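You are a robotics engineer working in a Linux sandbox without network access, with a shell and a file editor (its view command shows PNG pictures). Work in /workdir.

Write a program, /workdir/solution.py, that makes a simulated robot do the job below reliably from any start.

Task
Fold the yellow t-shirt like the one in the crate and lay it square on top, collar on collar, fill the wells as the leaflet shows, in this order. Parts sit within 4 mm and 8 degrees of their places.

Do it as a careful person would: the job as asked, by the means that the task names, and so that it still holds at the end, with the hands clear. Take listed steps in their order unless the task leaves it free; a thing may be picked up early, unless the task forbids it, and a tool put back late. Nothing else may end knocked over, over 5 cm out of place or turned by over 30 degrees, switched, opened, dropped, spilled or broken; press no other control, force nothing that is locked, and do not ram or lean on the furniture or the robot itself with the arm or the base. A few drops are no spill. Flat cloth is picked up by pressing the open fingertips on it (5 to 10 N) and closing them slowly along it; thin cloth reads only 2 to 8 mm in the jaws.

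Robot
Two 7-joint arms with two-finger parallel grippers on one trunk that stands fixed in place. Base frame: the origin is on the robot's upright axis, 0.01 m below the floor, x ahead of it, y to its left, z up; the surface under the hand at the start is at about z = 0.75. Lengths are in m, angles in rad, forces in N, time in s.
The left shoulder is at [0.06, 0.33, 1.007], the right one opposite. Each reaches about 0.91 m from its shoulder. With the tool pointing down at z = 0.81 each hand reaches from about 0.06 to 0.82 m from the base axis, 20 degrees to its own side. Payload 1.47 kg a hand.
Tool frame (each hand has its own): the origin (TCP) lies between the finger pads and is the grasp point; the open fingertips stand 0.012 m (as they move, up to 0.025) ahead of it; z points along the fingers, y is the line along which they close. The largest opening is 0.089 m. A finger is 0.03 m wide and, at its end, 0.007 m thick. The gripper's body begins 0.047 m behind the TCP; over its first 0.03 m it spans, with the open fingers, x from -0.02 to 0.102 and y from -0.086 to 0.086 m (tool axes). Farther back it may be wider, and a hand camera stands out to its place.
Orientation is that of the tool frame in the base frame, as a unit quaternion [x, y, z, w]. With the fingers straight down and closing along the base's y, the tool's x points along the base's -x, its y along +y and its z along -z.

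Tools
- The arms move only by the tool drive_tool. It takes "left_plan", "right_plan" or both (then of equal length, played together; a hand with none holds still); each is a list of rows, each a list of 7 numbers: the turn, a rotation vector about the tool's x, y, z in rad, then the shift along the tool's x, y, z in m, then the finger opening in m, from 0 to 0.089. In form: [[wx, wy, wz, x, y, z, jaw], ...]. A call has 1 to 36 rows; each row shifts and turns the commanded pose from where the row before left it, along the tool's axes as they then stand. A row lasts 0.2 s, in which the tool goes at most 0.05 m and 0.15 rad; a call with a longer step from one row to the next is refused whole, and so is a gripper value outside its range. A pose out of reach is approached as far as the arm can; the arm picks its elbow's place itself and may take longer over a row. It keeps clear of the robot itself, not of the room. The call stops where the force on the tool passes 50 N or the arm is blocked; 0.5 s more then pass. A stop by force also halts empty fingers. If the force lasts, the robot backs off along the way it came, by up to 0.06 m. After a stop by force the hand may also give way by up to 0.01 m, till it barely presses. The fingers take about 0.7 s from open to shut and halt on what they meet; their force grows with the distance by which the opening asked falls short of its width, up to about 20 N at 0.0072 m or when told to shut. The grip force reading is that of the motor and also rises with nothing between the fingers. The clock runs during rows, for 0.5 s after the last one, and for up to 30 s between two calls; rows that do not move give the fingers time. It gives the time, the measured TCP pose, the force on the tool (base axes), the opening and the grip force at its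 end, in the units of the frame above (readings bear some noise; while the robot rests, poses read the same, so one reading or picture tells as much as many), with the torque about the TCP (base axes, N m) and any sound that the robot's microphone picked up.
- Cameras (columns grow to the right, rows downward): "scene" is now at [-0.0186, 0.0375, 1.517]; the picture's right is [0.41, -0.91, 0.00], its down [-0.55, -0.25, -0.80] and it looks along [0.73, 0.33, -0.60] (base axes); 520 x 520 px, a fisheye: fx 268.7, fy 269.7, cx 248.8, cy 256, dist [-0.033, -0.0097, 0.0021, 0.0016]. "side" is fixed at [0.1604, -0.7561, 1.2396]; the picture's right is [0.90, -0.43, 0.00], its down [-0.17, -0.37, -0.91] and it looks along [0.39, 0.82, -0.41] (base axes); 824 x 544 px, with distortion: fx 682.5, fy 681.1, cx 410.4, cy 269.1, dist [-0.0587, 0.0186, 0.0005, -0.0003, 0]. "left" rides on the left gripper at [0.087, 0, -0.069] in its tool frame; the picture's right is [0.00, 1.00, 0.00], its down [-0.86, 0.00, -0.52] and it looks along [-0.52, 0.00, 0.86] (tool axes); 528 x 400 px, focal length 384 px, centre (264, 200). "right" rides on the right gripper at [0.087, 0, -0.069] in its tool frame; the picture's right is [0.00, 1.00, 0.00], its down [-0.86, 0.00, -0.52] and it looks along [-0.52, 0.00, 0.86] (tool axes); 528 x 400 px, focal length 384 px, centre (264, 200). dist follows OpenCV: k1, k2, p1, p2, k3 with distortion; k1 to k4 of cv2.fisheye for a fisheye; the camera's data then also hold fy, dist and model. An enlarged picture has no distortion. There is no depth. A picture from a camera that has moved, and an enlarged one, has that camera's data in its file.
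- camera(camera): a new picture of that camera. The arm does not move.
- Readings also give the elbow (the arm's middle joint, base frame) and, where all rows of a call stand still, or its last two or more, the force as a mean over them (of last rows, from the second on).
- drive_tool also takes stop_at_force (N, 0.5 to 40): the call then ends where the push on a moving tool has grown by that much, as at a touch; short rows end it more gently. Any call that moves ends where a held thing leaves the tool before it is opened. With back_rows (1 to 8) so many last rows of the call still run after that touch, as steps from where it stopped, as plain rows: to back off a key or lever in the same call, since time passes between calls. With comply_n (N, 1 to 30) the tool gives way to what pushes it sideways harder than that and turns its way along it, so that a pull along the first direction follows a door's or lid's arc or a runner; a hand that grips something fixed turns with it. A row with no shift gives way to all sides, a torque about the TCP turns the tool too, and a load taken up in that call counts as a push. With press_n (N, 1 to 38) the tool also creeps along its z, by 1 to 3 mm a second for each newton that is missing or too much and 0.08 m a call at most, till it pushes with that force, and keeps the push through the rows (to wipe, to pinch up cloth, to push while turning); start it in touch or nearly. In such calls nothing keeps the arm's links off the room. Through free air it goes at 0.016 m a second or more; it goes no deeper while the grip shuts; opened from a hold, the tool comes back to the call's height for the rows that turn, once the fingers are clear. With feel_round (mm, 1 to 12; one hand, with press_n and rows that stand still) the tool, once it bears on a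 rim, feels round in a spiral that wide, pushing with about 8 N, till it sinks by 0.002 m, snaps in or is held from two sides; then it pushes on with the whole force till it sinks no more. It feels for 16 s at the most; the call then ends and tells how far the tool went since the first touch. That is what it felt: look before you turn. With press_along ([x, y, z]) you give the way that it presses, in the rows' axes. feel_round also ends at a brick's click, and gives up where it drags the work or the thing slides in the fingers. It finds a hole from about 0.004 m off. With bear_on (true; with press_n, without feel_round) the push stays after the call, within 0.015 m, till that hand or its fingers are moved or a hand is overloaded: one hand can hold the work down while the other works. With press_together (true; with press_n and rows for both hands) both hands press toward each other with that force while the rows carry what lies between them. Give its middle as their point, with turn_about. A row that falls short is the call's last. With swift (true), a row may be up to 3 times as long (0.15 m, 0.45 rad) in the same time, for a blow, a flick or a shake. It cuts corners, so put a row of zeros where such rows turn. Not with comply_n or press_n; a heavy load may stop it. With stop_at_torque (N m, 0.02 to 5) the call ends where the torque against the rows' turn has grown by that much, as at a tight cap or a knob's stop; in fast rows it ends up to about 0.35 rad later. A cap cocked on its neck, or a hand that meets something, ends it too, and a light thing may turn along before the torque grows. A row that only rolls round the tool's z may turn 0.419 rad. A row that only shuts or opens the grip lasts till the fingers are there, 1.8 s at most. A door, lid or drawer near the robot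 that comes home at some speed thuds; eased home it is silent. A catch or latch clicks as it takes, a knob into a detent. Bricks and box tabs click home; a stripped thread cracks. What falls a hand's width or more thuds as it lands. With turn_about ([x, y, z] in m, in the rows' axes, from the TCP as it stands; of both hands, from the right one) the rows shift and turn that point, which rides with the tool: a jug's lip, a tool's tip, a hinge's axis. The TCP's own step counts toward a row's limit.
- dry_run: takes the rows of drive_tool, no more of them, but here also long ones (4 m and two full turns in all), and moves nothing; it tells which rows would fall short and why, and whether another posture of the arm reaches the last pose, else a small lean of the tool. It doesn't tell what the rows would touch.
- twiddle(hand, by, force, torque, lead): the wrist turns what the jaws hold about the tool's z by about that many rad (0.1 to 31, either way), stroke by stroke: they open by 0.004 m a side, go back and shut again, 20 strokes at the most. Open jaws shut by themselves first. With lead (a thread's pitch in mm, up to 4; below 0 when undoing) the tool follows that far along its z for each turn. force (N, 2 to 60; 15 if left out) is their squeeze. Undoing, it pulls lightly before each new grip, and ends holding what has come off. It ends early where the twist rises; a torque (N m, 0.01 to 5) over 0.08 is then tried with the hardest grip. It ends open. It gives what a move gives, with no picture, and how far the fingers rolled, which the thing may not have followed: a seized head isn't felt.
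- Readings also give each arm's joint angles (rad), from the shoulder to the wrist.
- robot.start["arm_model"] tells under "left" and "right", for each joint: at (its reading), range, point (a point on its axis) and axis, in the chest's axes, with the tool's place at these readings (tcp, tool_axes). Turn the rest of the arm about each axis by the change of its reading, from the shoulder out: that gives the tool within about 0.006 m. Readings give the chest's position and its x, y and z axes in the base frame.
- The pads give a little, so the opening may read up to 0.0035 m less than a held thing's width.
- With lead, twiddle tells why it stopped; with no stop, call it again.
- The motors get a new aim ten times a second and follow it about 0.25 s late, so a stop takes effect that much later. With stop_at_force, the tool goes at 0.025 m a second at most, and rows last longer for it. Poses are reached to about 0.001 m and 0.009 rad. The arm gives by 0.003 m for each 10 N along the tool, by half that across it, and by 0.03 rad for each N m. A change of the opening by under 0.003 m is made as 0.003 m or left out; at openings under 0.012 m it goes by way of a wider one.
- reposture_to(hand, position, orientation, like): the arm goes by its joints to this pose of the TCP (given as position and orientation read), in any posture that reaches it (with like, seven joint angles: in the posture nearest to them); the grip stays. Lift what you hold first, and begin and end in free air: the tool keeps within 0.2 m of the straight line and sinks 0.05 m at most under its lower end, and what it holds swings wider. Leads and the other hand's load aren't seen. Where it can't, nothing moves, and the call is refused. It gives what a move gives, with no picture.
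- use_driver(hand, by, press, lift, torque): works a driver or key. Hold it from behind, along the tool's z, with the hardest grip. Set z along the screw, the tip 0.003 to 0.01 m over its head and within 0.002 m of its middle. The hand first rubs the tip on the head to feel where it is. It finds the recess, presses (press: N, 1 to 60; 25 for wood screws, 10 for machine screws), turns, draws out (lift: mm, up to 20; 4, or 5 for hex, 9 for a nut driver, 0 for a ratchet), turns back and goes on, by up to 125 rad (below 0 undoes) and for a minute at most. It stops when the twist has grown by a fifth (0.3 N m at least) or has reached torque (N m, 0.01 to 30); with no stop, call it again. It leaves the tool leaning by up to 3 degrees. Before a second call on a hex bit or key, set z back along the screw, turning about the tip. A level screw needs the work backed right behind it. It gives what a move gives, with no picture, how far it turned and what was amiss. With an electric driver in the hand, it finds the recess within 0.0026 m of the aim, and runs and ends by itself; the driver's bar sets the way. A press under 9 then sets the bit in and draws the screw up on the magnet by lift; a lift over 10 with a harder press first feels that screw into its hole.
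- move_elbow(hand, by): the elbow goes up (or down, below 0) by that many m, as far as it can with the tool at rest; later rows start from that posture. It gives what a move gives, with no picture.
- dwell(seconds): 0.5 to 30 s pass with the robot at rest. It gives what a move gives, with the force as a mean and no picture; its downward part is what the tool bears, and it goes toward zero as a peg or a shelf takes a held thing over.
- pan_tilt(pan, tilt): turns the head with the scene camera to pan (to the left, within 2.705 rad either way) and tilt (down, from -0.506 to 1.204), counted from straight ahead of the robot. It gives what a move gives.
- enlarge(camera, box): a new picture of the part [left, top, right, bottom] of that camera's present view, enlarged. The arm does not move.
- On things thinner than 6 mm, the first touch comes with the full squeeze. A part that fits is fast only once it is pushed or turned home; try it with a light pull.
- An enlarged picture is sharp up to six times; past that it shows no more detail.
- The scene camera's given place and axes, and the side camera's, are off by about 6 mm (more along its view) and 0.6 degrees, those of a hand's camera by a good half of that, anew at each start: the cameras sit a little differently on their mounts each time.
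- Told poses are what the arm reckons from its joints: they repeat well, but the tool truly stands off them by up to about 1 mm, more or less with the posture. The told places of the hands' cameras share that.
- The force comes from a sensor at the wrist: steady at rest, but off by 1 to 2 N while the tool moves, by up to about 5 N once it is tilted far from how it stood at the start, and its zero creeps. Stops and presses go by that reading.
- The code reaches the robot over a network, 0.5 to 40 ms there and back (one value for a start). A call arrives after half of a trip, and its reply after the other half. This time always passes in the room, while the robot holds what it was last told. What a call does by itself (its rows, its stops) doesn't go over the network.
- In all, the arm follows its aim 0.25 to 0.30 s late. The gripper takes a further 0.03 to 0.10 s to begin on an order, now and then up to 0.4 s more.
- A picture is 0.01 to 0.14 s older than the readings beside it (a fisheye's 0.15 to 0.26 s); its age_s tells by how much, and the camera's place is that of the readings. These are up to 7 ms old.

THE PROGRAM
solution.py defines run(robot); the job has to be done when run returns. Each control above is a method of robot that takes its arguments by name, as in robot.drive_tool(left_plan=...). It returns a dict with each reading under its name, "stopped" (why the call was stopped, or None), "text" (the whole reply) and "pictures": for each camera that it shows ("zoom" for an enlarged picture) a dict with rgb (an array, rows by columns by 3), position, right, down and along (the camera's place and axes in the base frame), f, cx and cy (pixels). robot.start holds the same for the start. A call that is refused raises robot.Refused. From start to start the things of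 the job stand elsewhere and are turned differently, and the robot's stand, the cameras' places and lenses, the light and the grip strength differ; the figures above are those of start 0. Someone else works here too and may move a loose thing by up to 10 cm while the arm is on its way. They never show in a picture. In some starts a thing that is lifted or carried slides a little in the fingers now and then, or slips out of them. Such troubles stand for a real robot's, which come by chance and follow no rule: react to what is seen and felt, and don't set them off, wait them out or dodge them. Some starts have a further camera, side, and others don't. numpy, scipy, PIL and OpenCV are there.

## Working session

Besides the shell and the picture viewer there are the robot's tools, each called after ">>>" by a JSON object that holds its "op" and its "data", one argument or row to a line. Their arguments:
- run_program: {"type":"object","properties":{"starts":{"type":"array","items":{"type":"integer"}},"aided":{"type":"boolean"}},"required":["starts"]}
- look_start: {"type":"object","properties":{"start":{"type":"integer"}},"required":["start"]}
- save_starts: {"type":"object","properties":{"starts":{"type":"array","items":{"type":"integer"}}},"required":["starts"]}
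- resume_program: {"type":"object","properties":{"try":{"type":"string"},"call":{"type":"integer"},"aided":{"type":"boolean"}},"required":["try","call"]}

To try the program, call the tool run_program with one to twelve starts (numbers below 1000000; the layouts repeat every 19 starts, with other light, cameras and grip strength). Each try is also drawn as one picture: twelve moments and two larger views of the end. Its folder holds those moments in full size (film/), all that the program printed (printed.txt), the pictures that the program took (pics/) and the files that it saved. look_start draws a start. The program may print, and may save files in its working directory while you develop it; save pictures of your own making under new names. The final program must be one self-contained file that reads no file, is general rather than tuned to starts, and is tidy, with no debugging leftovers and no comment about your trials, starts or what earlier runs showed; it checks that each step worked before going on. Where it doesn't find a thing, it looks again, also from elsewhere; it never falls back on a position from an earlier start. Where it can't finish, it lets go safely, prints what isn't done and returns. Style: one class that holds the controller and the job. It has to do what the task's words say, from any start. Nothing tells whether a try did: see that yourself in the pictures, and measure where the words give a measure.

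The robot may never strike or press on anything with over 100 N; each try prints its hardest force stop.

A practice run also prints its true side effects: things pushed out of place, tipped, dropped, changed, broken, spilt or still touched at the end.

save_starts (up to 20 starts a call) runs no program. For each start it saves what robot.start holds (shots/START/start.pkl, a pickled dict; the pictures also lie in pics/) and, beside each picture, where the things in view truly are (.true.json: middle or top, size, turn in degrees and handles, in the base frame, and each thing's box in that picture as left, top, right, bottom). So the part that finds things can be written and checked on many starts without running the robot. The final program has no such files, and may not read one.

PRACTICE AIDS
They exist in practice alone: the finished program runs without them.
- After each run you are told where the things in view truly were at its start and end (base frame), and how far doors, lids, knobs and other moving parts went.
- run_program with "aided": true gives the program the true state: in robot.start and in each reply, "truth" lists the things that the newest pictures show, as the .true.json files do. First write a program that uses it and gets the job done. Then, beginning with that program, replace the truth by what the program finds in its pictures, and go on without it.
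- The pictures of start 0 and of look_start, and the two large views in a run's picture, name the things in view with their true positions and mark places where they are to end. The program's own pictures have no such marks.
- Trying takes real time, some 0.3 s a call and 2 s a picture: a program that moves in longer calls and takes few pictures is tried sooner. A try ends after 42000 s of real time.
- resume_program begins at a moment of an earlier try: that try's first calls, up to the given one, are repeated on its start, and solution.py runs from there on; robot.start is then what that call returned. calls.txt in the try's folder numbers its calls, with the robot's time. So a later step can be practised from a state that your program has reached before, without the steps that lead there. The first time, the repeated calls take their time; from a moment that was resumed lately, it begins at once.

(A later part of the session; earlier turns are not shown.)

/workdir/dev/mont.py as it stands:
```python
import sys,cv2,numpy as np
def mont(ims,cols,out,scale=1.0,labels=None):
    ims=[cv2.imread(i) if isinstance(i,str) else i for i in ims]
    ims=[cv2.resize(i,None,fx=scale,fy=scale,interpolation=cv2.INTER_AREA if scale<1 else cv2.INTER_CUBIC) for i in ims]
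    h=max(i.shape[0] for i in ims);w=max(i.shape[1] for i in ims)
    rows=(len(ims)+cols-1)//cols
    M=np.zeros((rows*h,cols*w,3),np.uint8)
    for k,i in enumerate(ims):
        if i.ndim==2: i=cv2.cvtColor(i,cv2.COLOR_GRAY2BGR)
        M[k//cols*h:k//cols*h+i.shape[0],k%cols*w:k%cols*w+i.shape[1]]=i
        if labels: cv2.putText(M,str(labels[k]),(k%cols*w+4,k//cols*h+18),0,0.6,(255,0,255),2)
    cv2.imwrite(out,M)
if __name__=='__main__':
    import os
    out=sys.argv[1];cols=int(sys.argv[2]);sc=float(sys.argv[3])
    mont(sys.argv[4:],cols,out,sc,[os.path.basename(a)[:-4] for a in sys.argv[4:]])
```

View /workdir/tmp/a.png

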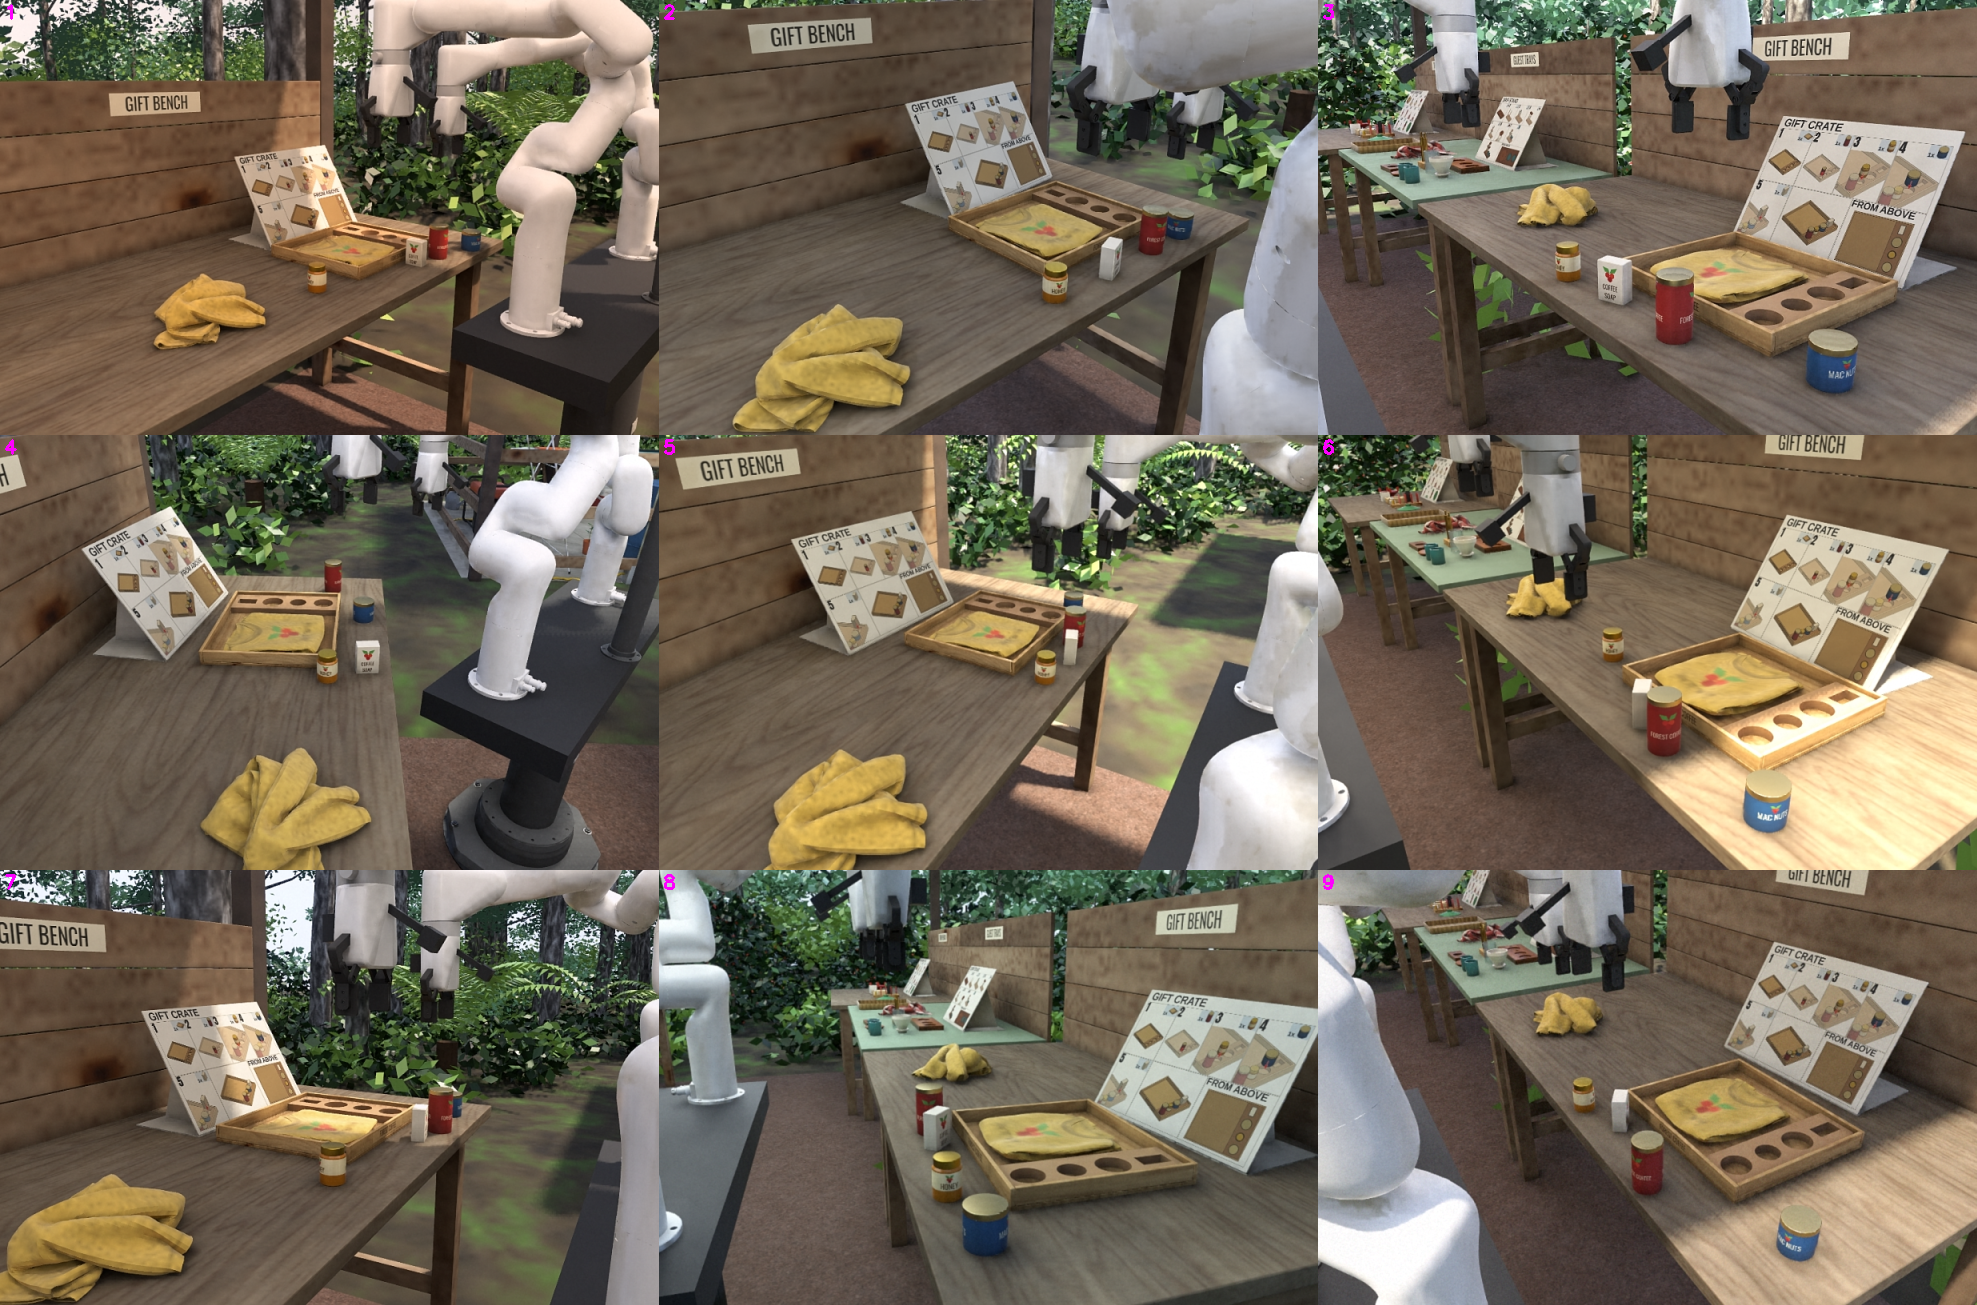

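View /workdir/tmp/b.png

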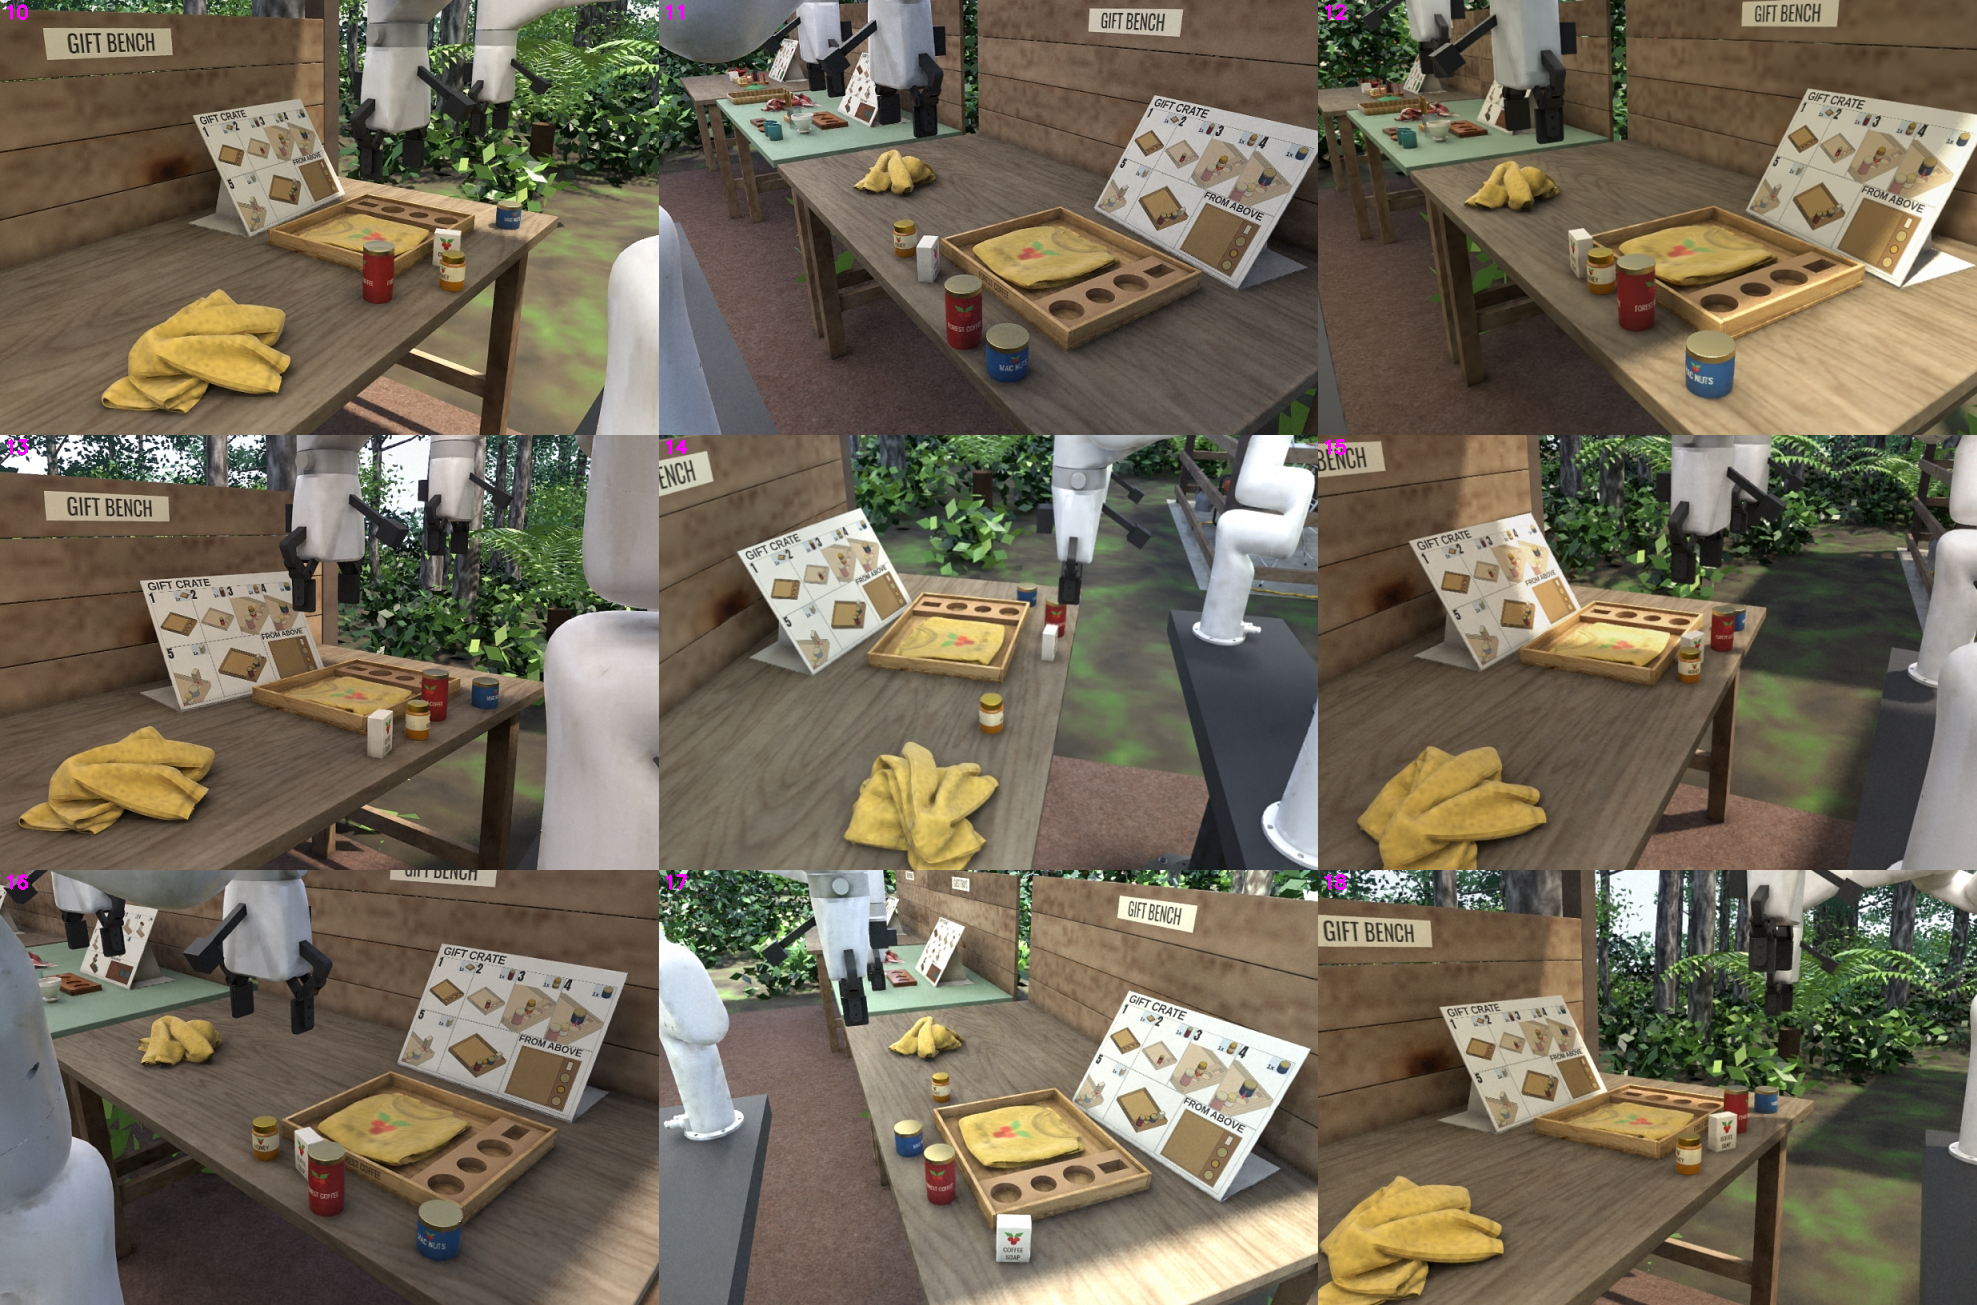

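```bash
cd /workdir; python3 - <<'E'
import json,pickle,glob,numpy as np
for i in range(20):
    T={}
    for f in glob.glob(f'shots/{i}/pics/*.true.json'):
        for t in json.load(open(f))['things']: T[t['name']]=t
    d=pickle.load(open(f'shots/{i}/start.pkl','rb'))
    s=T['yellow t-shirt']
    c=np.array(s['centre'])
    print(i,'L',d['left_position'],'R',d['right_position'],'chest',d['chest position'],d['head pan, tilt'], d['arm_model']['left']['point'][0],{k:(p['rgb'].shape[:2],p['f']) for k,p in d['pictures'].items()})
    print('   shirt',s['centre'],'own',np.round((np.array(s['own_corners'])-c)*1000).astype(int).tolist(),'neck',np.round((np.array(s['neck'])-c)*1000),s['lies_open'],s['top_z'])
    print('   ',[(k[:4],t['centre'][:2],t['yaw'],t['foot_top_z'][0]) for k,t in T.items() if k!='yellow t-shirt'], set(tuple(t['size']) for k,t in T.items() if 'size' in t)=={(0.052, 0.052, 0.095),(0.044, 0.044, 0.065),(0.056, 0.056, 0.056),(0.05, 0.028, 0.07)})
E
```

```text
0 L [0.4256, 0.3225, 1.036] R [0.3826, -0.0823, 1.1105] chest [-0.0, -0.0, 1.0069] [0.424, 0.649] [0.06, 0.33, 0.0] {'scene': ((520, 520), 268.7), 'right': ((400, 528), 384.1), 'left': ((400, 528), 384.1), 'side': ((544, 824), 682.5)}
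   shirt [0.575, 0.616, 0.776] own [[-50, -33, -21], [-33, 18, -25], [16, -31, -25], [-30, 143, -19]] neck [ 31.  45. -25.] 0.21 0.83
    [('coff', [0.452, -0.128], -78.0, 0.749), ('hone', [0.466, 0.191], 127.0, 0.749), ('nut ', [0.476, -0.235], -69.0, 0.749), ('soap', [0.588, -0.36], -87.0, 0.749)] True
1 L [0.3499, 0.4461, 1.1016] R [0.4597, 0.0464, 1.0332] chest [-0.0001, 0.0, 1.0071] [0.553, 0.754] [0.06, 0.33, 0.0] {'scene': ((520, 520), 268.7), 'right': ((400, 528), 384.1), 'left': ((400, 528), 384.1), 'side': ((544, 824), 694.8)}
   shirt [0.558, 0.772, 0.761] own [[-47, -36, -21], [-33, 16, -25], [18, -29, -26], [-38, 141, -19]] neck [ 29.  48. -25.] 0.2 0.815
    [('coff', [0.46, 0.071], -86.0, 0.734), ('hone', [0.518, 0.491], -10.0, 0.734), ('nut ', [0.436, -0.067], 78.0, 0.734), ('soap', [0.466, 0.167], -174.0, 0.734), ('gift', [0.66, 0.201], -85.0, 0.734), ('fold', [0.653, 0.251], -85.0, 0.742)] False
2 L [0.3591, 0.1553, 1.0959] R [0.4559, -0.207, 0.9961] chest [0.0001, -0.0002, 1.0068] [0.019, 1.021] [0.06, 0.33, 0.0] {'scene': ((520, 520), 268.7), 'right': ((400, 528), 384.1), 'left': ((400, 528), 384.1), 'side': ((544, 824), 694.8)}
   shirt [0.602, 0.454, 0.763] own [[-54, -26, -20], [-30, 22, -24], [12, -33, -25], [-10, 145, -19]] neck [ 38.  40. -24.] 0.2 0.817
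    [('coff', [0.542, -0.254], 74.0, 0.737), ('hone', [0.542, 0.045], -117.0, 0.737), ('nut ', [0.546, -0.369], -167.0, 0.737), ('soap', [0.532, -0.102], -70.0, 0.737), ('gift', [0.757, -0.174], -89.0, 0.737), ('fold', [0.753, -0.124], -89.0, 0.745)] False
3 L [0.4273, 0.1772, 1.0233] R [0.5529, -0.3417, 1.0388] chest [0.0001, 0.0001, 1.0071] [-0.093, 0.723] [0.06, 0.33, 0.0] {'scene': ((520, 520), 268.7), 'right': ((400, 528), 384.1), 'left': ((400, 528), 384.1), 'side': ((544, 824), 694.8)}
   shirt [0.744, 0.413, 0.765] own [[-57, -18, -21], [-26, 26, -25], [6, -35, -25], [13, 145, -19]] neck [ 43.  34. -25.] 0.2 0.819
    [('coff', [0.545, -0.289], 40.0, 0.739), ('hone', [0.542, 0.006], -80.0, 0.739), ('nut ', [0.617, -0.496], 163.0, 0.739), ('soap', [0.553, -0.129], -69.0, 0.739), ('gift', [0.762, -0.231], -91.0, 0.739), ('fold', [0.76, -0.182], -91.0, 0.747)] False
4 L [0.3572, 0.4691, 1.1008] R [0.4623, 0.024, 1.0025] chest [0.0001, -0.0, 1.0069] [1.037, 1.201] [0.06, 0.33, 0.0] {'scene': ((520, 520), 268.7), 'right': ((400, 528), 384.1), 'left': ((400, 528), 384.1), 'side': ((544, 824), 588.7)}
   shirt [0.124, 0.891, 0.76] own [[-38, -47, -21], [-37, 7, -25], [24, -25, -25], [-71, 127, -19]] neck [ 17.  52. -25.] 0.2 0.814
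    [('coff', [0.687, 0.169], 116.0, 0.734), ('hone', [0.347, 0.557], 33.0, 0.734), ('nut ', [0.485, 0.266], 122.0, 0.734), ('soap', [0.307, 0.471], 46.0, 0.734), ('fold', [0.567, 0.509], -51.0, 0.742), ('gift', [0.601, 0.472], -50.0, 0.734)] False
5 L [0.3868, 0.0643, 1.0882] R [0.4283, -0.3074, 1.0135] chest [-0.0001, 0.0001, 1.007] [-0.23, 0.969] [0.06, 0.33, 0.0] {'scene': ((520, 520), 268.7), 'right': ((400, 528), 384.1), 'left': ((400, 528), 384.1), 'side': ((544, 824), 586.8)}
   shirt [0.538, 0.395, 0.775] own [[-55, -21, -21], [-27, 24, -24], [9, -34, -25], [4, 146, -19]] neck [ 42.  36. -24.] 0.21 0.829
    [('coff', [0.506, -0.328], 65.0, 0.749), ('hone', [0.484, -0.128], -164.0, 0.749), ('nut ', [0.595, -0.529], 84.0, 0.749), ('soap', [0.477, -0.244], -68.0, 0.749), ('fold', [0.708, -0.233], -88.0, 0.757), ('gift', [0.713, -0.282], -87.0, 0.749)] False
6 L [0.4629, 0.0002, 1.094] R [0.4412, -0.3755, 0.9964] chest [0.0001, -0.0001, 1.007] [0.136, 0.937] [0.06, 0.33, 0.0] {'scene': ((520, 520), 268.7), 'right': ((400, 528), 384.1), 'left': ((400, 528), 384.1), 'side': ((544, 824), 661.4)}
   shirt [0.707, 0.258, 0.762] own [[-57, -19, -21], [-28, 26, -25], [7, -34, -25], [7, 146, -19]] neck [ 42.  36. -25.] 0.2 0.816
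    [('coff', [0.548, -0.483], -23.0, 0.735), ('hone', [0.667, -0.151], -42.0, 0.735), ('nut ', [0.555, -0.688], 153.0, 0.735), ('soap', [0.566, -0.401], -131.0, 0.735), ('fold', [0.769, -0.394], -92.0, 0.743), ('gift', [0.771, -0.444], -92.0, 0.735)] False
7 L [0.4374, 0.1513, 1.0535] R [0.4738, -0.2442, 1.0132] chest [0.0, -0.0, 1.007] [-0.131, 1.037] [0.06, 0.33, 0.0] {'scene': ((520, 520), 268.7), 'right': ((400, 528), 384.1), 'left': ((400, 528), 384.1), 'side': ((544, 824), 694.8)}
   shirt [0.672, 0.414, 0.775] own [[-58, -12, -21], [-24, 29, -25], [4, -34, -25], [25, 144, -20]] neck [ 46.  31. -25.] 0.2 0.829
    [('coff', [0.489, -0.328], -93.0, 0.748), ('hone', [0.54, 0.057], 136.0, 0.748), ('nut ', [0.514, -0.475], -77.0, 0.748), ('soap', [0.506, -0.25], 104.0, 0.748), ('gift', [0.719, -0.21], -88.0, 0.748), ('fold', [0.714, -0.161], -88.0, 0.756)] False
8 L [0.4236, 0.1855, 1.0765] R [0.4199, -0.1965, 1.0711] chest [-0.0001, -0.0002, 1.0069] [-0.066, 0.86] [0.06, 0.33, 0.0] {'scene': ((520, 520), 268.7), 'right': ((400, 528), 384.1), 'left': ((400, 528), 384.1), 'side': ((544, 824), 652.3)}
   shirt [0.677, 0.432, 0.76] own [[-58, -11, -21], [-23, 30, -25], [3, -34, -26], [29, 144, -20]] neck [ 47.  30. -25.] 0.2 0.814
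    [('coff', [0.507, -0.034], 165.0, 0.733), ('hone', [0.474, -0.312], 176.0, 0.733), ('nut ', [0.489, -0.451], 61.0, 0.733), ('soap', [0.504, -0.11], -134.0, 0.733), ('fold', [0.704, -0.153], -92.0, 0.741), ('gift', [0.706, -0.203], -91.0, 0.733)] False
9 L [0.4808, 0.3318, 1.0174] R [0.3877, -0.0563, 1.1026] chest [-0.0, -0.0, 1.0068] [0.122, 1.131] [0.06, 0.33, 0.0] {'scene': ((520, 520), 268.7), 'right': ((400, 528), 384.1), 'left': ((400, 528), 384.1), 'side': ((544, 824), 626.1)}
   shirt [0.637, 0.626, 0.774] own [[-54, -25, -21], [-29, 23, -25], [11, -33, -25], [-5, 146, -19]] neck [ 39.  39. -25.] 0.21 0.828
    [('coff', [0.424, -0.133], 98.0, 0.748), ('hone', [0.449, 0.153], 46.0, 0.748), ('nut ', [0.531, -0.368], -81.0, 0.748), ('soap', [0.481, 0.053], 53.0, 0.748), ('fold', [0.679, -0.022], -93.0, 0.756)] False
10 L [0.4433, 0.1333, 1.0155] R [0.4995, -0.2762, 1.014] chest [0.0, -0.0002, 1.0069] [0.134, 1.066] [0.06, 0.33, 0.0] {'scene': ((520, 520), 268.7), 'right': ((400, 528), 384.1), 'left': ((400, 528), 384.1), 'side': ((544, 824), 694.8)}
   shirt [0.598, 0.34, 0.773] own [[-58, -12, -21], [-23, 29, -25], [3, -34, -26], [27, 144, -20]] neck [ 47.  30. -25.] 0.2 0.827
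    [('coff', [0.541, 0.022], 136.0, 0.746), ('hone', [0.464, -0.098], 161.0, 0.746), ('nut ', [0.53, -0.49], -131.0, 0.746), ('soap', [0.524, -0.183], 22.0, 0.746), ('gift', [0.727, -0.225], -87.0, 0.746), ('fold', [0.722, -0.176], -88.0, 0.754)] False
11 L [0.4371, 0.1498, 1.0557] R [0.4119, -0.2117, 1.053] chest [0.0001, -0.0, 1.0067] [0.325, 0.723] [0.06, 0.33, 0.0] {'scene': ((520, 520), 268.7), 'right': ((400, 528), 384.1), 'left': ((400, 528), 384.1), 'side': ((544, 824), 631.4)}
   shirt [0.705, 0.412, 0.764] own [[-60, -1, -20], [-18, 33, -24], [-3, -34, -25], [53, 137, -19]] neck [ 52.  21. -24.] 0.2 0.818
    [('coff', [0.44, -0.295], 148.0, 0.738), ('hone', [0.51, 0.01], 116.0, 0.738), ('nut ', [0.447, -0.385], 163.0, 0.738), ('soap', [0.498, -0.098], 44.0, 0.738), ('fold', [0.703, -0.184], -94.0, 0.746), ('gift', [0.703, -0.234], -94.0, 0.738)] False
12 L [0.4127, 0.2093, 1.067] R [0.4234, -0.1871, 1.021] chest [-0.0001, -0.0001, 1.0069] [0.105, 0.864] [0.06, 0.33, 0.0] {'scene': ((520, 520), 268.7), 'right': ((400, 528), 384.1), 'left': ((400, 528), 384.1), 'side': ((544, 824), 684.9)}
   shirt [0.618, 0.437, 0.761] own [[-59, -9, -21], [-21, 30, -24], [1, -35, -25], [36, 141, -19]] neck [ 49.  26. -24.] 0.2 0.815
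    [('coff', [0.539, -0.23], -155.0, 0.735), ('hone', [0.549, -0.112], 104.0, 0.735), ('nut ', [0.532, -0.397], -76.0, 0.735), ('soap', [0.554, -0.036], 80.0, 0.735), ('gift', [0.748, -0.157], -90.0, 0.735), ('fold', [0.744, -0.108], -90.0, 0.743)] False
13 L [0.4301, 0.1726, 1.0237] R [0.4238, -0.1865, 1.0796] chest [-0.0001, 0.0001, 1.0069] [0.138, 0.824] [0.06, 0.33, 0.0] {'scene': ((520, 520), 268.7), 'right': ((400, 528), 384.1), 'left': ((400, 528), 384.1), 'side': ((544, 824), 694.8)}
   shirt [0.67, 0.317, 0.764] own [[-59, -4, -21], [-20, 32, -24], [-1, -35, -25], [45, 139, -19]] neck [ 50.  24. -24.] 0.21 0.818
    [('coff', [0.466, -0.247], -179.0, 0.738), ('hone', [0.444, -0.131], -75.0, 0.738), ('nut ', [0.41, -0.386], -109.0, 0.738), ('soap', [0.461, -0.025], 100.0, 0.738), ('fold', [0.664, -0.228], -96.0, 0.746), ('gift', [0.663, -0.278], -95.0, 0.738)] False
14 L [0.4343, 0.159, 1.0333] R [0.4125, -0.2103, 1.0174] chest [0.0002, 0.0001, 1.0071] [-0.14, 1.037] [0.06, 0.33, 0.0] {'scene': ((520, 520), 268.7), 'right': ((400, 528), 384.1), 'left': ((400, 528), 384.1), 'side': ((544, 824), 643.0)}
   shirt [0.624, 0.377, 0.759] own [[-43, -40, -21], [-35, 13, -25], [21, -28, -25], [-52, 137, -19]] neck [ 24.  50. -25.] 0.2 0.813
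    [('coff', [0.472, -0.267], 8.0, 0.733), ('hone', [0.559, 0.149], 93.0, 0.733), ('nut ', [0.564, -0.444], 86.0, 0.733), ('soap', [0.476, -0.149], 85.0, 0.733), ('gift', [0.71, -0.198], -92.0, 0.733), ('fold', [0.709, -0.148], -93.0, 0.741)] False
15 L [0.4159, 0.2027, 1.0557] R [0.4703, -0.192, 1.0507] chest [-0.0002, -0.0002, 1.0069] [-0.082, 1.023] [0.06, 0.33, 0.0] {'scene': ((520, 520), 268.7), 'right': ((400, 528), 384.1), 'left': ((400, 528), 384.1), 'side': ((544, 824), 668.4)}
   shirt [0.639, 0.482, 0.775] own [[-50, -33, -21], [-32, 18, -25], [16, -31, -25], [-27, 143, -19]] neck [ 33.  45. -25.] 0.2 0.829
    [('coff', [0.524, -0.252], -132.0, 0.749), ('hone', [0.527, -0.062], 51.0, 0.749), ('nut ', [0.542, -0.396], 108.0, 0.749), ('soap', [0.551, -0.134], -106.0, 0.749), ('fold', [0.741, -0.117], -84.0, 0.757), ('gift', [0.75, -0.166], -84.0, 0.749)] False
16 L [0.3781, 0.101, 1.092] R [0.4016, -0.2297, 1.0418] chest [0.0, -0.0, 1.0071] [-0.106, 1.054] [0.06, 0.33, 0.0] {'scene': ((520, 520), 268.7), 'right': ((400, 528), 384.1), 'left': ((400, 528), 384.1), 'side': ((544, 824), 694.8)}
   shirt [0.749, 0.433, 0.762] own [[-59, -12, -21], [-23, 29, -25], [3, -35, -26], [28, 143, -20]] neck [ 47.  29. -25.] 0.2 0.816
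    [('coff', [0.473, -0.254], 105.0, 0.735), ('hone', [0.522, -0.085], -67.0, 0.735), ('nut ', [0.495, -0.425], 93.0, 0.735), ('soap', [0.525, -0.177], -113.0, 0.735), ('fold', [0.721, -0.213], -96.0, 0.743), ('gift', [0.718, -0.262], -96.0, 0.735)] False
17 L [0.4645, 0.4132, 1.0239] R [0.3889, -0.0457, 1.0968] chest [-0.0, 0.0001, 1.0071] [0.442, 1.201] [0.06, 0.33, 0.0] {'scene': ((520, 520), 268.7), 'right': ((400, 528), 384.1), 'left': ((400, 528), 384.1), 'side': ((544, 824), 582.3)}
   shirt [0.63, 0.654, 0.77] own [[-59, -7, -20], [-21, 31, -24], [0, -35, -25], [39, 141, -19]] neck [ 49.  26. -24.] 0.2 0.824
    [('coff', [0.498, -0.072], 155.0, 0.744), ('hone', [0.585, 0.289], 122.0, 0.744), ('nut ', [0.47, 0.091], 50.0, 0.744), ('soap', [0.568, -0.242], 159.0, 0.744)] True
18 L [0.3818, 0.0869, 1.0964] R [0.454, -0.2812, 1.0058] chest [-0.0, 0.0, 1.0071] [0.003, 0.998] [0.06, 0.33, 0.0] {'scene': ((520, 520), 268.7), 'right': ((400, 528), 384.1), 'left': ((400, 528), 384.1), 'side': ((544, 824), 690.5)}
   shirt [0.765, 0.374, 0.758] own [[-52, -28, -21], [-31, 21, -25], [13, -32, -25], [-15, 145, -19]] neck [ 36.  42. -25.] 0.2 0.812
    [('coff', [0.542, -0.307], -84.0, 0.732), ('hone', [0.545, -0.045], -33.0, 0.732), ('nut ', [0.521, -0.49], -94.0, 0.732), ('soap', [0.53, -0.183], 57.0, 0.732), ('gift', [0.75, -0.266], -95.0, 0.732), ('fold', [0.751, -0.216], -95.0, 0.74)] False
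19 L [0.4164, 0.2956, 1.0231] R [0.4382, -0.1487, 1.0629] chest [0.0001, -0.0001, 1.0069] [0.12, 0.787] [0.06, 0.33, 0.0] {'scene': ((520, 520), 268.7), 'right': ((400, 528), 384.1), 'left': ((400, 528), 384.1), 'side': ((544, 824), 694.8)}
   shirt [0.575, 0.616, 0.769] own [[-50, -34, -21], [-33, 18, -25], [16, -31, -25], [-30, 143, -19]] neck [ 32.  45. -25.] 0.21 0.823
    [('coff', [0.451, -0.128], -78.0, 0.743), ('hone', [0.466, 0.19], 127.0, 0.743), ('nut ', [0.476, -0.235], -69.0, 0.743), ('soap', [0.588, -0.361], -87.0, 0.743), ('gift', [0.676, -0.042], -85.0, 0.743), ('fold', [0.669, 0.007], -85.0, 0.751)] False
```

>>> {"op": "look_start", "data": {
  "start": 4
}}

```text
time: 0.0
left_position: [0.3572, 0.4691, 1.1008]
left_orientation: [-0.001, 1.0, 0.0, 0.001]
left_wrist_force: [0.0, 0.0, 0.0]
left_ft_torque: [0.0, 0.0, 0.0]
left_grip_width: 0.0888
left_grip_force: 0.1
left_joint angles: [-1.166, -0.6, 0.506, 2.115, 0.278, 1.566, 2.405]
left_elbow: [0.0331, 0.2031, 1.275]
right_position: [0.4623, 0.024, 1.0025]
right_orientation: [0.0, 1.0, 0.0, 0.0]
right_wrist_force: [0.0, 0.0, 0.0]
right_ft_torque: [0.0, 0.0, 0.0]
right_grip_width: 0.0888
right_grip_force: 0.0
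right_joint angles: [0.562, 0.206, 0.178, 1.689, -0.038, 1.25, -2.393]
right_elbow: [0.1481, -0.263, 1.283]
chest position: [0.0001, -0.0, 1.0069]
chest axes: [[1.0, 0.0, 0.0], [0.0, 1.0, 0.0], [0.0, 0.0, 1.0]]
head pan, tilt: [1.037, 1.201]
pictures: runs/002_start4/pics/000_scene.png, runs/002_start4/pics/000_right.png, runs/002_start4/pics/000_left.png, runs/002_start4/pics/000_side.png
```

```bash
cd /workdir; cat shots/1/pics/000_side.true.json; echo; python3 dev/mont.py tmp/a.png 2 1.0 runs/002_start4/pics/*.png
```

```text
{"time_s": 0.0, "things": [{"name": "yellow t-shirt", "centre": [0.558, 0.772, 0.761], "corners": [[0.661, 0.835, 0.737], [0.508, 0.913, 0.742], [0.446, 0.709, 0.74], [0.599, 0.645, 0.764]], "top_z": 0.815, "own_corners": [[0.511, 0.736, 0.74], [0.525, 0.788, 0.736], [0.576, 0.743, 0.735], [0.52, 0.913, 0.742]], "lies_open": 0.2, "neck": [0.587, 0.82, 0.736], "box": [192, 342, 332, 437]}, {"name": "coffee tin", "centre": [0.46, 0.071, 0.782], "size": [0.052, 0.052, 0.095], "yaw": -86.0, "tilt": 0, "foot_top_z": [0.734, 0.829], "box": [535, 278, 561, 325]}, {"name": "honey jar", "centre": [0.518, 0.491, 0.767], "size": [0.044, 0.044, 0.065], "yaw": -10.0, "tilt": 0, "foot_top_z": [0.734, 0.799], "box": [384, 327, 408, 367]}, {"name": "nut tin", "centre": [0.436, -0.067, 0.762], "size": [0.056, 0.056, 0.056], "yaw": 78.0, "tilt": 0, "foot_top_z": [0.734, 0.79], "box": [576, 286, 602, 314]}, {"name": "soap carton", "centre": [0.466, 0.167, 0.769], "size": [0.05, 0.028, 0.07], "yaw": -174.0, "tilt": 0, "foot_top_z": [0.734, 0.804], "box": [507, 297, 534, 334]}, {"name": "gift crate", "centre": [0.66, 0.201, 0.752], "size": [0.37, 0.31, 0.036], "yaw": -85.0, "tilt": 0, "foot_top_z": [0.734, 0.77], "box": [339, 276, 536, 350]}, {"name": "folded yellow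 t-shirt", "centre": [0.653, 0.251, 0.753], "size": [0.215, 0.244, 0.021], "yaw": -85.0, "tilt": 0, "foot_top_z": [0.742, 0.763], "box": [369, 294, 494, 333]}]}
```

View /workdir/tmp/a.png

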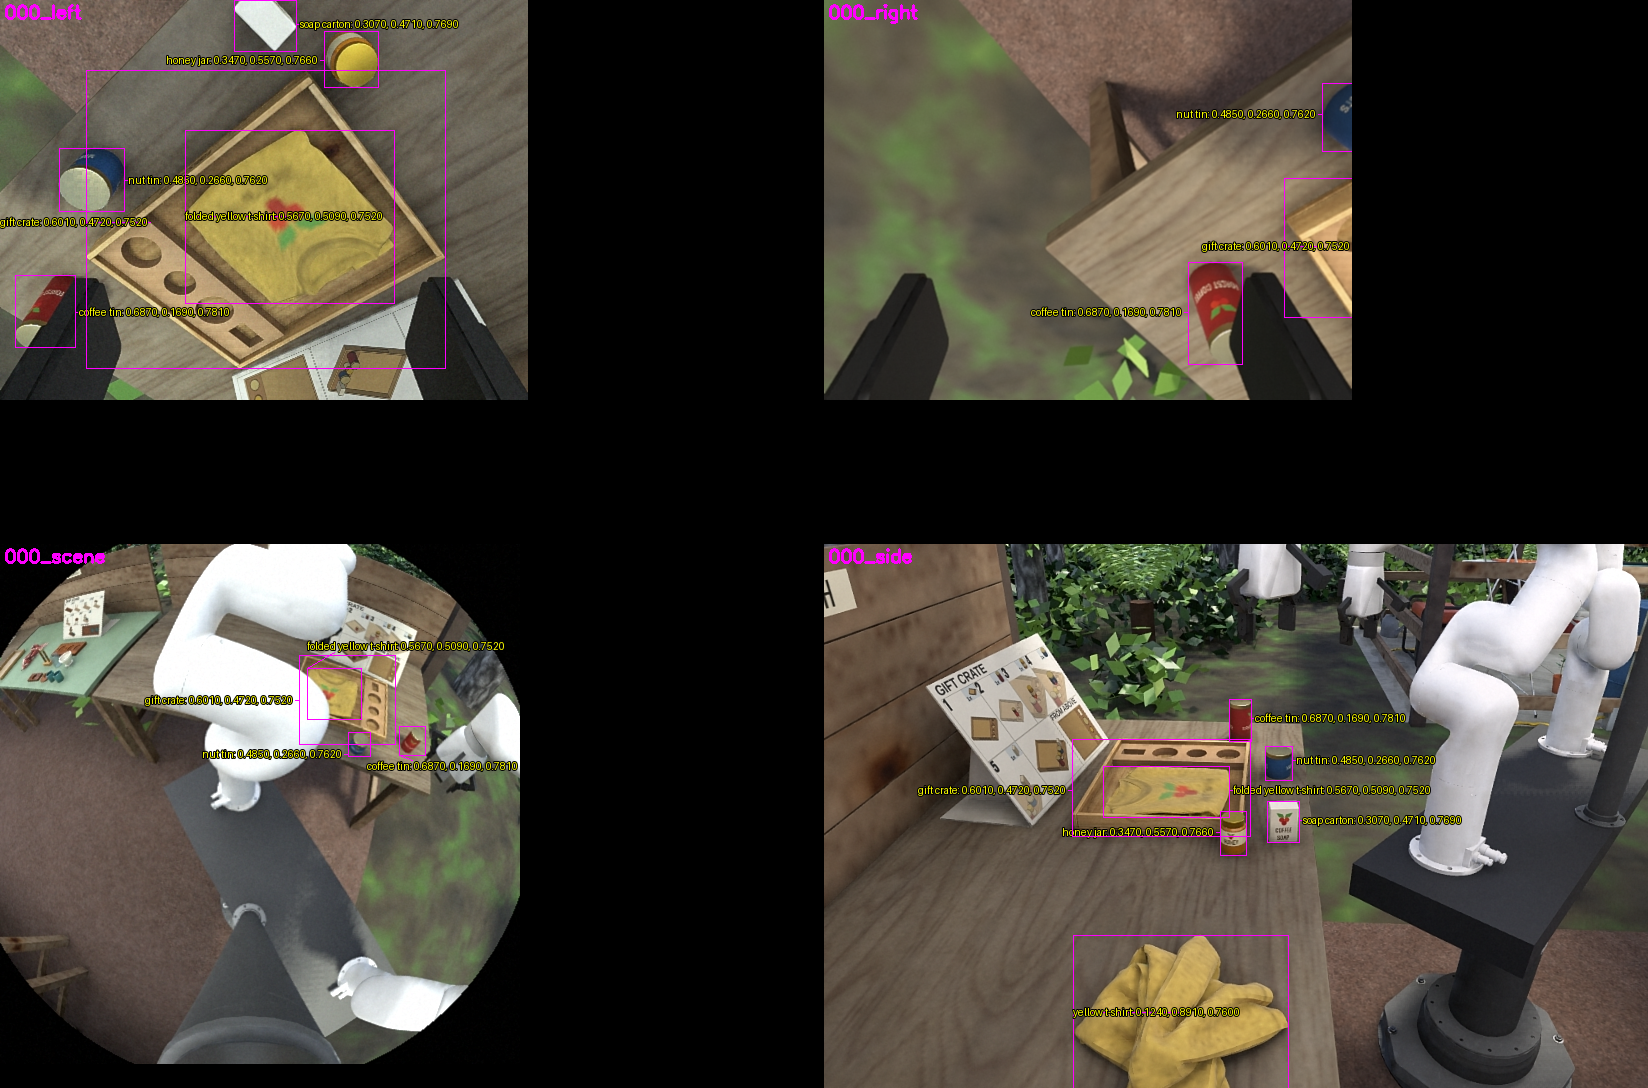

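```bash
cd /workdir; cat > dev/base.py <<'E'
import time, json
import numpy as np, cv2
from scipy.spatial.transform import Rotation as Rot
DOWN = Rot.from_quat([0, 1, 0, 0])
def tool(yaw=0.0, lean=0.0, lean_dir=None):
    """yaw: heading of -x tool; lean: fingers lean toward lean_dir."""
    if lean_dir is None: lean_dir = yaw
    ax = np.array([np.sin(lean_dir), -np.cos(lean_dir), 0])
    return Rot.from_rotvec(ax * lean) * Rot.from_euler('z', yaw) * DOWN
class Bot:
    def __init__(s, robot):
        s.r = robot; s.last = robot.start; s.t0 = time.time()
        s.jaw = {h: (0.089 if s.last[h + '_grip_width'] > 0.085 else 0.0 if s.last[h + '_grip_force'] > 5 else s.last[h + '_grip_width']) for h in ('left', 'right')}
    def pose(s, h):
        return np.array(s.last[h + '_position']), Rot.from_quat(s.last[h + '_orientation'])
    def log(s, *a):
        print('[%.0f|%.1f]' % (time.time() - s.t0, s.last['time']), *a, flush=True)
    def st(s, h='left'):
        l = s.last
        s.log(h, l[h + '_position'], 'F', l[h + '_wrist_force'], 'w', l[h + '_grip_width'], l[h + '_grip_force'], l['stopped'])
    def path(s, ways, step=0.04, turn=0.13, hold=0, **kw):
        """ways: {hand: [(p,R,jaw),...]} equal length"""
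        cur = {h: s.pose(h) for h in ways}; rows = {h: [] for h in ways}
        n = len(next(iter(ways.values())))
        steps = step if isinstance(step, (list, tuple)) else [step] * n
        for i in range(n):
            tg = {}; k = 1
            for h in ways:
                p, R, j = (list(ways[h][i]) + [None, None])[:3]
                p = cur[h][0] if p is None else np.array(p, float); R = cur[h][1] if R is None else R
                j = s.jaw[h] if j is None else j
                tg[h] = p, R, j
                k = max(k, int(np.ceil(np.linalg.norm(p - cur[h][0]) / steps[i] - 1e-9)), int(np.ceil((cur[h][1].inv() * R).magnitude() / turn)))
            for h in ways:
                p0, R0 = cur[h]; p, R, j = tg[h]; w = (R0.inv() * R).as_rotvec() / k
                for m in range(k):
                    Rm = R0 * Rot.from_rotvec(w * m)
                    rows[h].append([*map(float, w), *map(float, Rm.inv().apply((p - p0) / k)), float(s.jaw[h] + (j - s.jaw[h]) * (m + 1) / k)])
                cur[h] = p, R; s.jaw[h] = j
        for h in ways:
            rows[h] += [[0] * 6 + [s.jaw[h]]] * hold
            for r in rows[h]: r[6] = min(0.089, max(0.0, r[6]))
        N = len(rows[h])
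        for a in range(0, N, 36):
            s.last = s.r.drive_tool(**{h + '_plan': rows[h][a:a + 36] for h in ways}, **kw)
            if s.last['stopped']:
                s.log('STOP', s.last['stopped']); break
        return s.last
    def go(s, h, p=None, R=None, j=None, **kw):
        return s.path({h: [(p, R, j)]}, **kw)
    def pic(s, c):
        r = s.r.camera(camera=c)
        s.truth = r.get('truth')
        return r['pictures'][c]
    def shirt(s):
        t = s.truth
        if t:
            for x in (t['things'] if isinstance(t, dict) else t):
                if x['name'] == 'yellow t-shirt':
                    s.log({k: v for k, v in x.items() if k not in ('name', 'box')}); return x
    def pinch(s, h, xy, R, zt, opening=0.04, press=7, z0=0.04):
        s.path({h: [([*xy, zt + 0.12], R, opening), ([*xy, zt + z0], R, opening)]})
        s.go(h, [*xy, zt], stop_at_force=4, step=0.005); s.st(h)
        n = 8
        s.last = s.r.drive_tool(**{h + '_plan': [[0] * 6 + [opening]] * 2 + [[0] * 6 + [opening * (1 - (i + 1) / n)] for i in range(n)] + [[0] * 7]}, press_n=press)
        s.jaw[h] = 0; s.st(h)
E
cat > dev/e1.py <<'E'
def run(robot):
    b = Bot(robot)
    print(robot.start.get('truth'))
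    import os; print(os.getcwd())
    b.path({'left': [([0.62, 0.454, 1.15], tool(0, -0.54))], 'right': [([0.66, -0.174, 1.08], tool(0, 0.35))]}); b.st('left'); b.st('right')
    print(b.last['text']); print(b.last.keys(), b.last['pictures'].keys())
    b.pic('left'); b.log('pic'); t = b.shirt()
    b.pic('right'); b.log('pic')
    robot.enlarge(camera='right', box=[80, 0, 450, 280]); b.log('enl')
    robot.enlarge(camera='left', box=[132, 70, 396, 300]); b.log('enl')
    b.go('right', [0.68, -0.174, 1.08], tool(0, -0.3)); b.pic('right')
    b.go('right', [0.3, -0.4, 1.15], tool(0, 0))
    c = np.array(t['own_corners'][3]); m = np.array(t['centre'])
    d = (m - c)[:2]; d /= np.linalg.norm(d)
    b.pinch('left', c[:2] + d * 0.025, tool(0), 0.737)
    b.pic('side')
    b.go('left', [0.6, 0.45, 1.0]); b.st(); b.pic('side'); b.shirt()
    b.go('left', [0.6, 0.35, 1.4], tool(0, 0.6)); b.st(); b.pic('side'); b.shirt()
    b.last = robot.pan_tilt(pan=0.5, tilt=0.6); b.pic('scene'); b.log('done')
    b.last = robot.dwell(seconds=2); b.st()
    b.go('right', [0.45, -0.3, 1.15], tool(1.4, 0.95)); b.st('right'); b.pic('right'); b.shirt()
E
cat dev/base.py dev/e1.py > solution.py
```

```text
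(no output)
```

>>> {"op": "run_program", "data": {
  "starts": [2],
  "aided": true
}}

```text
start 2: the program ran to its end; ended at 29 s after 21 calls; force stops 0; side effects: none; picture: runs/003_start2/film.png
truly, at the start (base frame, m): yellow t-shirt middle [0.602, 0.454, 0.763], its own corners (two of the hem, then the upper outer ends) [[0.548, 0.428, 0.743], [0.572, 0.476, 0.739], [0.614, 0.421, 0.738], [0.592, 0.599, 0.744]], the middle of its top edge [0.64, 0.494, 0.739], 20% lying open; coffee tin middle [0.542, -0.254, 0.785], turned 74.0 degrees; honey jar middle [0.542, 0.045, 0.77], turned -117.0 degrees; nut tin middle [0.546, -0.369, 0.765], turned -167.0 degrees; soap carton middle [0.532, -0.102, 0.772], turned -70.0 degrees; gift crate middle [0.757, -0.174, 0.755], turned -89.0 degrees; folded yellow t-shirt middle [0.753, -0.124, 0.755], turned -89.0 degrees
truly, at the end (base frame, m): yellow t-shirt middle [0.601, 0.465, 0.761], its own corners (two of the hem, then the upper outer ends) [[0.547, 0.438, 0.743], [0.571, 0.478, 0.739], [0.613, 0.424, 0.738], [0.588, 0.612, 0.745]], the middle of its top edge [0.644, 0.503, 0.739], 21% lying open; coffee tin middle [0.542, -0.254, 0.785], turned 74.0 degrees; honey jar middle [0.542, 0.045, 0.77], turned -117.0 degrees; nut tin middle [0.546, -0.369, 0.765], turned -167.0 degrees; soap carton middle [0.532, -0.102, 0.772], turned -70.0 degrees
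hed as far as the arm can', 'right_position', 'right_orientation', 'right_wrist_force', 'right_ft_torque', 'right_grip_width', 'right_grip_force', 'right_joint angles', 'right_elbow', "left joints allow a turn about the tool's z of", "right joints allow a turn about the tool's z of", 'chest position', 'chest axes', 'head pan, tilt', 'truth', 'pictures']) dict_keys([])
[2|3.6] pic
[2|3.6] {'centre': [0.602, 0.454, 0.763], 'corners': [[0.715, 0.495, 0.74], [0.58, 0.602, 0.745], [0.48, 0.414, 0.742], [0.616, 0.321, 0.767]], 'top_z': 0.817, 'own_corners': [[0.548, 0.428, 0.743], [0.572, 0.476, 0.739], [0.614, 0.421, 0.738], [0.592, 0.599, 0.744]], 'lies_open': 0.2, 'neck': [0.64, 0.494, 0.739]}
[3|3.6] pic
[3|3.6] enl
[3|3.6] enl
[19|12.3] STOP stopped in row 4 (left hand): the force on the tool changed by as much as was asked; the commanded pose now lies on the row's line, as far along as the tool got
[19|12.3] left [0.594, 0.5736, 0.7719] F [-0.4, 0.3, 2.3] w 0.0406 0.1 stopped in row 4 (left hand): the force on the tool changed by as much as was asked; the commanded pose now lies on the row's line, as far along as the tool got
[49|16.5] left [0.5943, 0.5729, 0.7704] F [0.1, -1.6, 5.6] w 0.0 22.9 None
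[60|18.4] left [0.6, 0.4501, 0.9967] F [-0.1, 0.4, -0.3] w 0.0 22.7 None
[61|18.4] {'centre': [0.601, 0.465, 0.761], 'corners': [[0.719, 0.501, 0.74], [0.572, 0.611, 0.739], [0.478, 0.424, 0.742], [0.605, 0.332, 0.78]], 'top_z': 0.817, 'own_corners': [[0.547, 0.438, 0.743], [0.571, 0.478, 0.739], [0.613, 0.424, 0.738], [0.588, 0.612, 0.745]], 'lies_open': 0.21, 'neck': [0.644, 0.503, 0.739]}
[62|21.4] left [0.5984, 0.3507, 1.3987] F [0.1, 0.6, -0.1] w 0.0 22.6 None
[63|21.4] {'centre': [0.601, 0.465, 0.761], 'corners': [[0.719, 0.501, 0.74], [0.572, 0.611, 0.739], [0.478, 0.424, 0.742], [0.605, 0.332, 0.78]], 'top_z': 0.817, 'own_corners': [[0.547, 0.438, 0.743], [0.571, 0.478, 0.739], [0.613, 0.424, 0.738], [0.588, 0.612, 0.745]], 'lies_open': 0.21, 'neck': [0.644, 0.503, 0.739]}
[65|22.7] done
[66|25.2] left [0.5989, 0.3497, 1.399] F [0.0, 0.0, -0.2] w 0.0 22.7 None
[68|29.1] right [0.4375, -0.307, 1.1497] F [0.0, -1.1, 0.0] w 0.0889 0.0 None
[69|29.1] {'centre': [0.601, 0.465, 0.761], 'corners': [[0.719, 0.501, 0.74], [0.572, 0.611, 0.739], [0.478, 0.424, 0.742], [0.605, 0.332, 0.78]], 'top_z': 0.817, 'own_corners': [[0.547, 0.438, 0.743], [0.571, 0.478, 0.739], [0.613, 0.424, 0.738], [0.588, 0.612, 0.745]], 'lies_open': 0.21, 'neck': [0.644, 0.503, 0.739]}
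```

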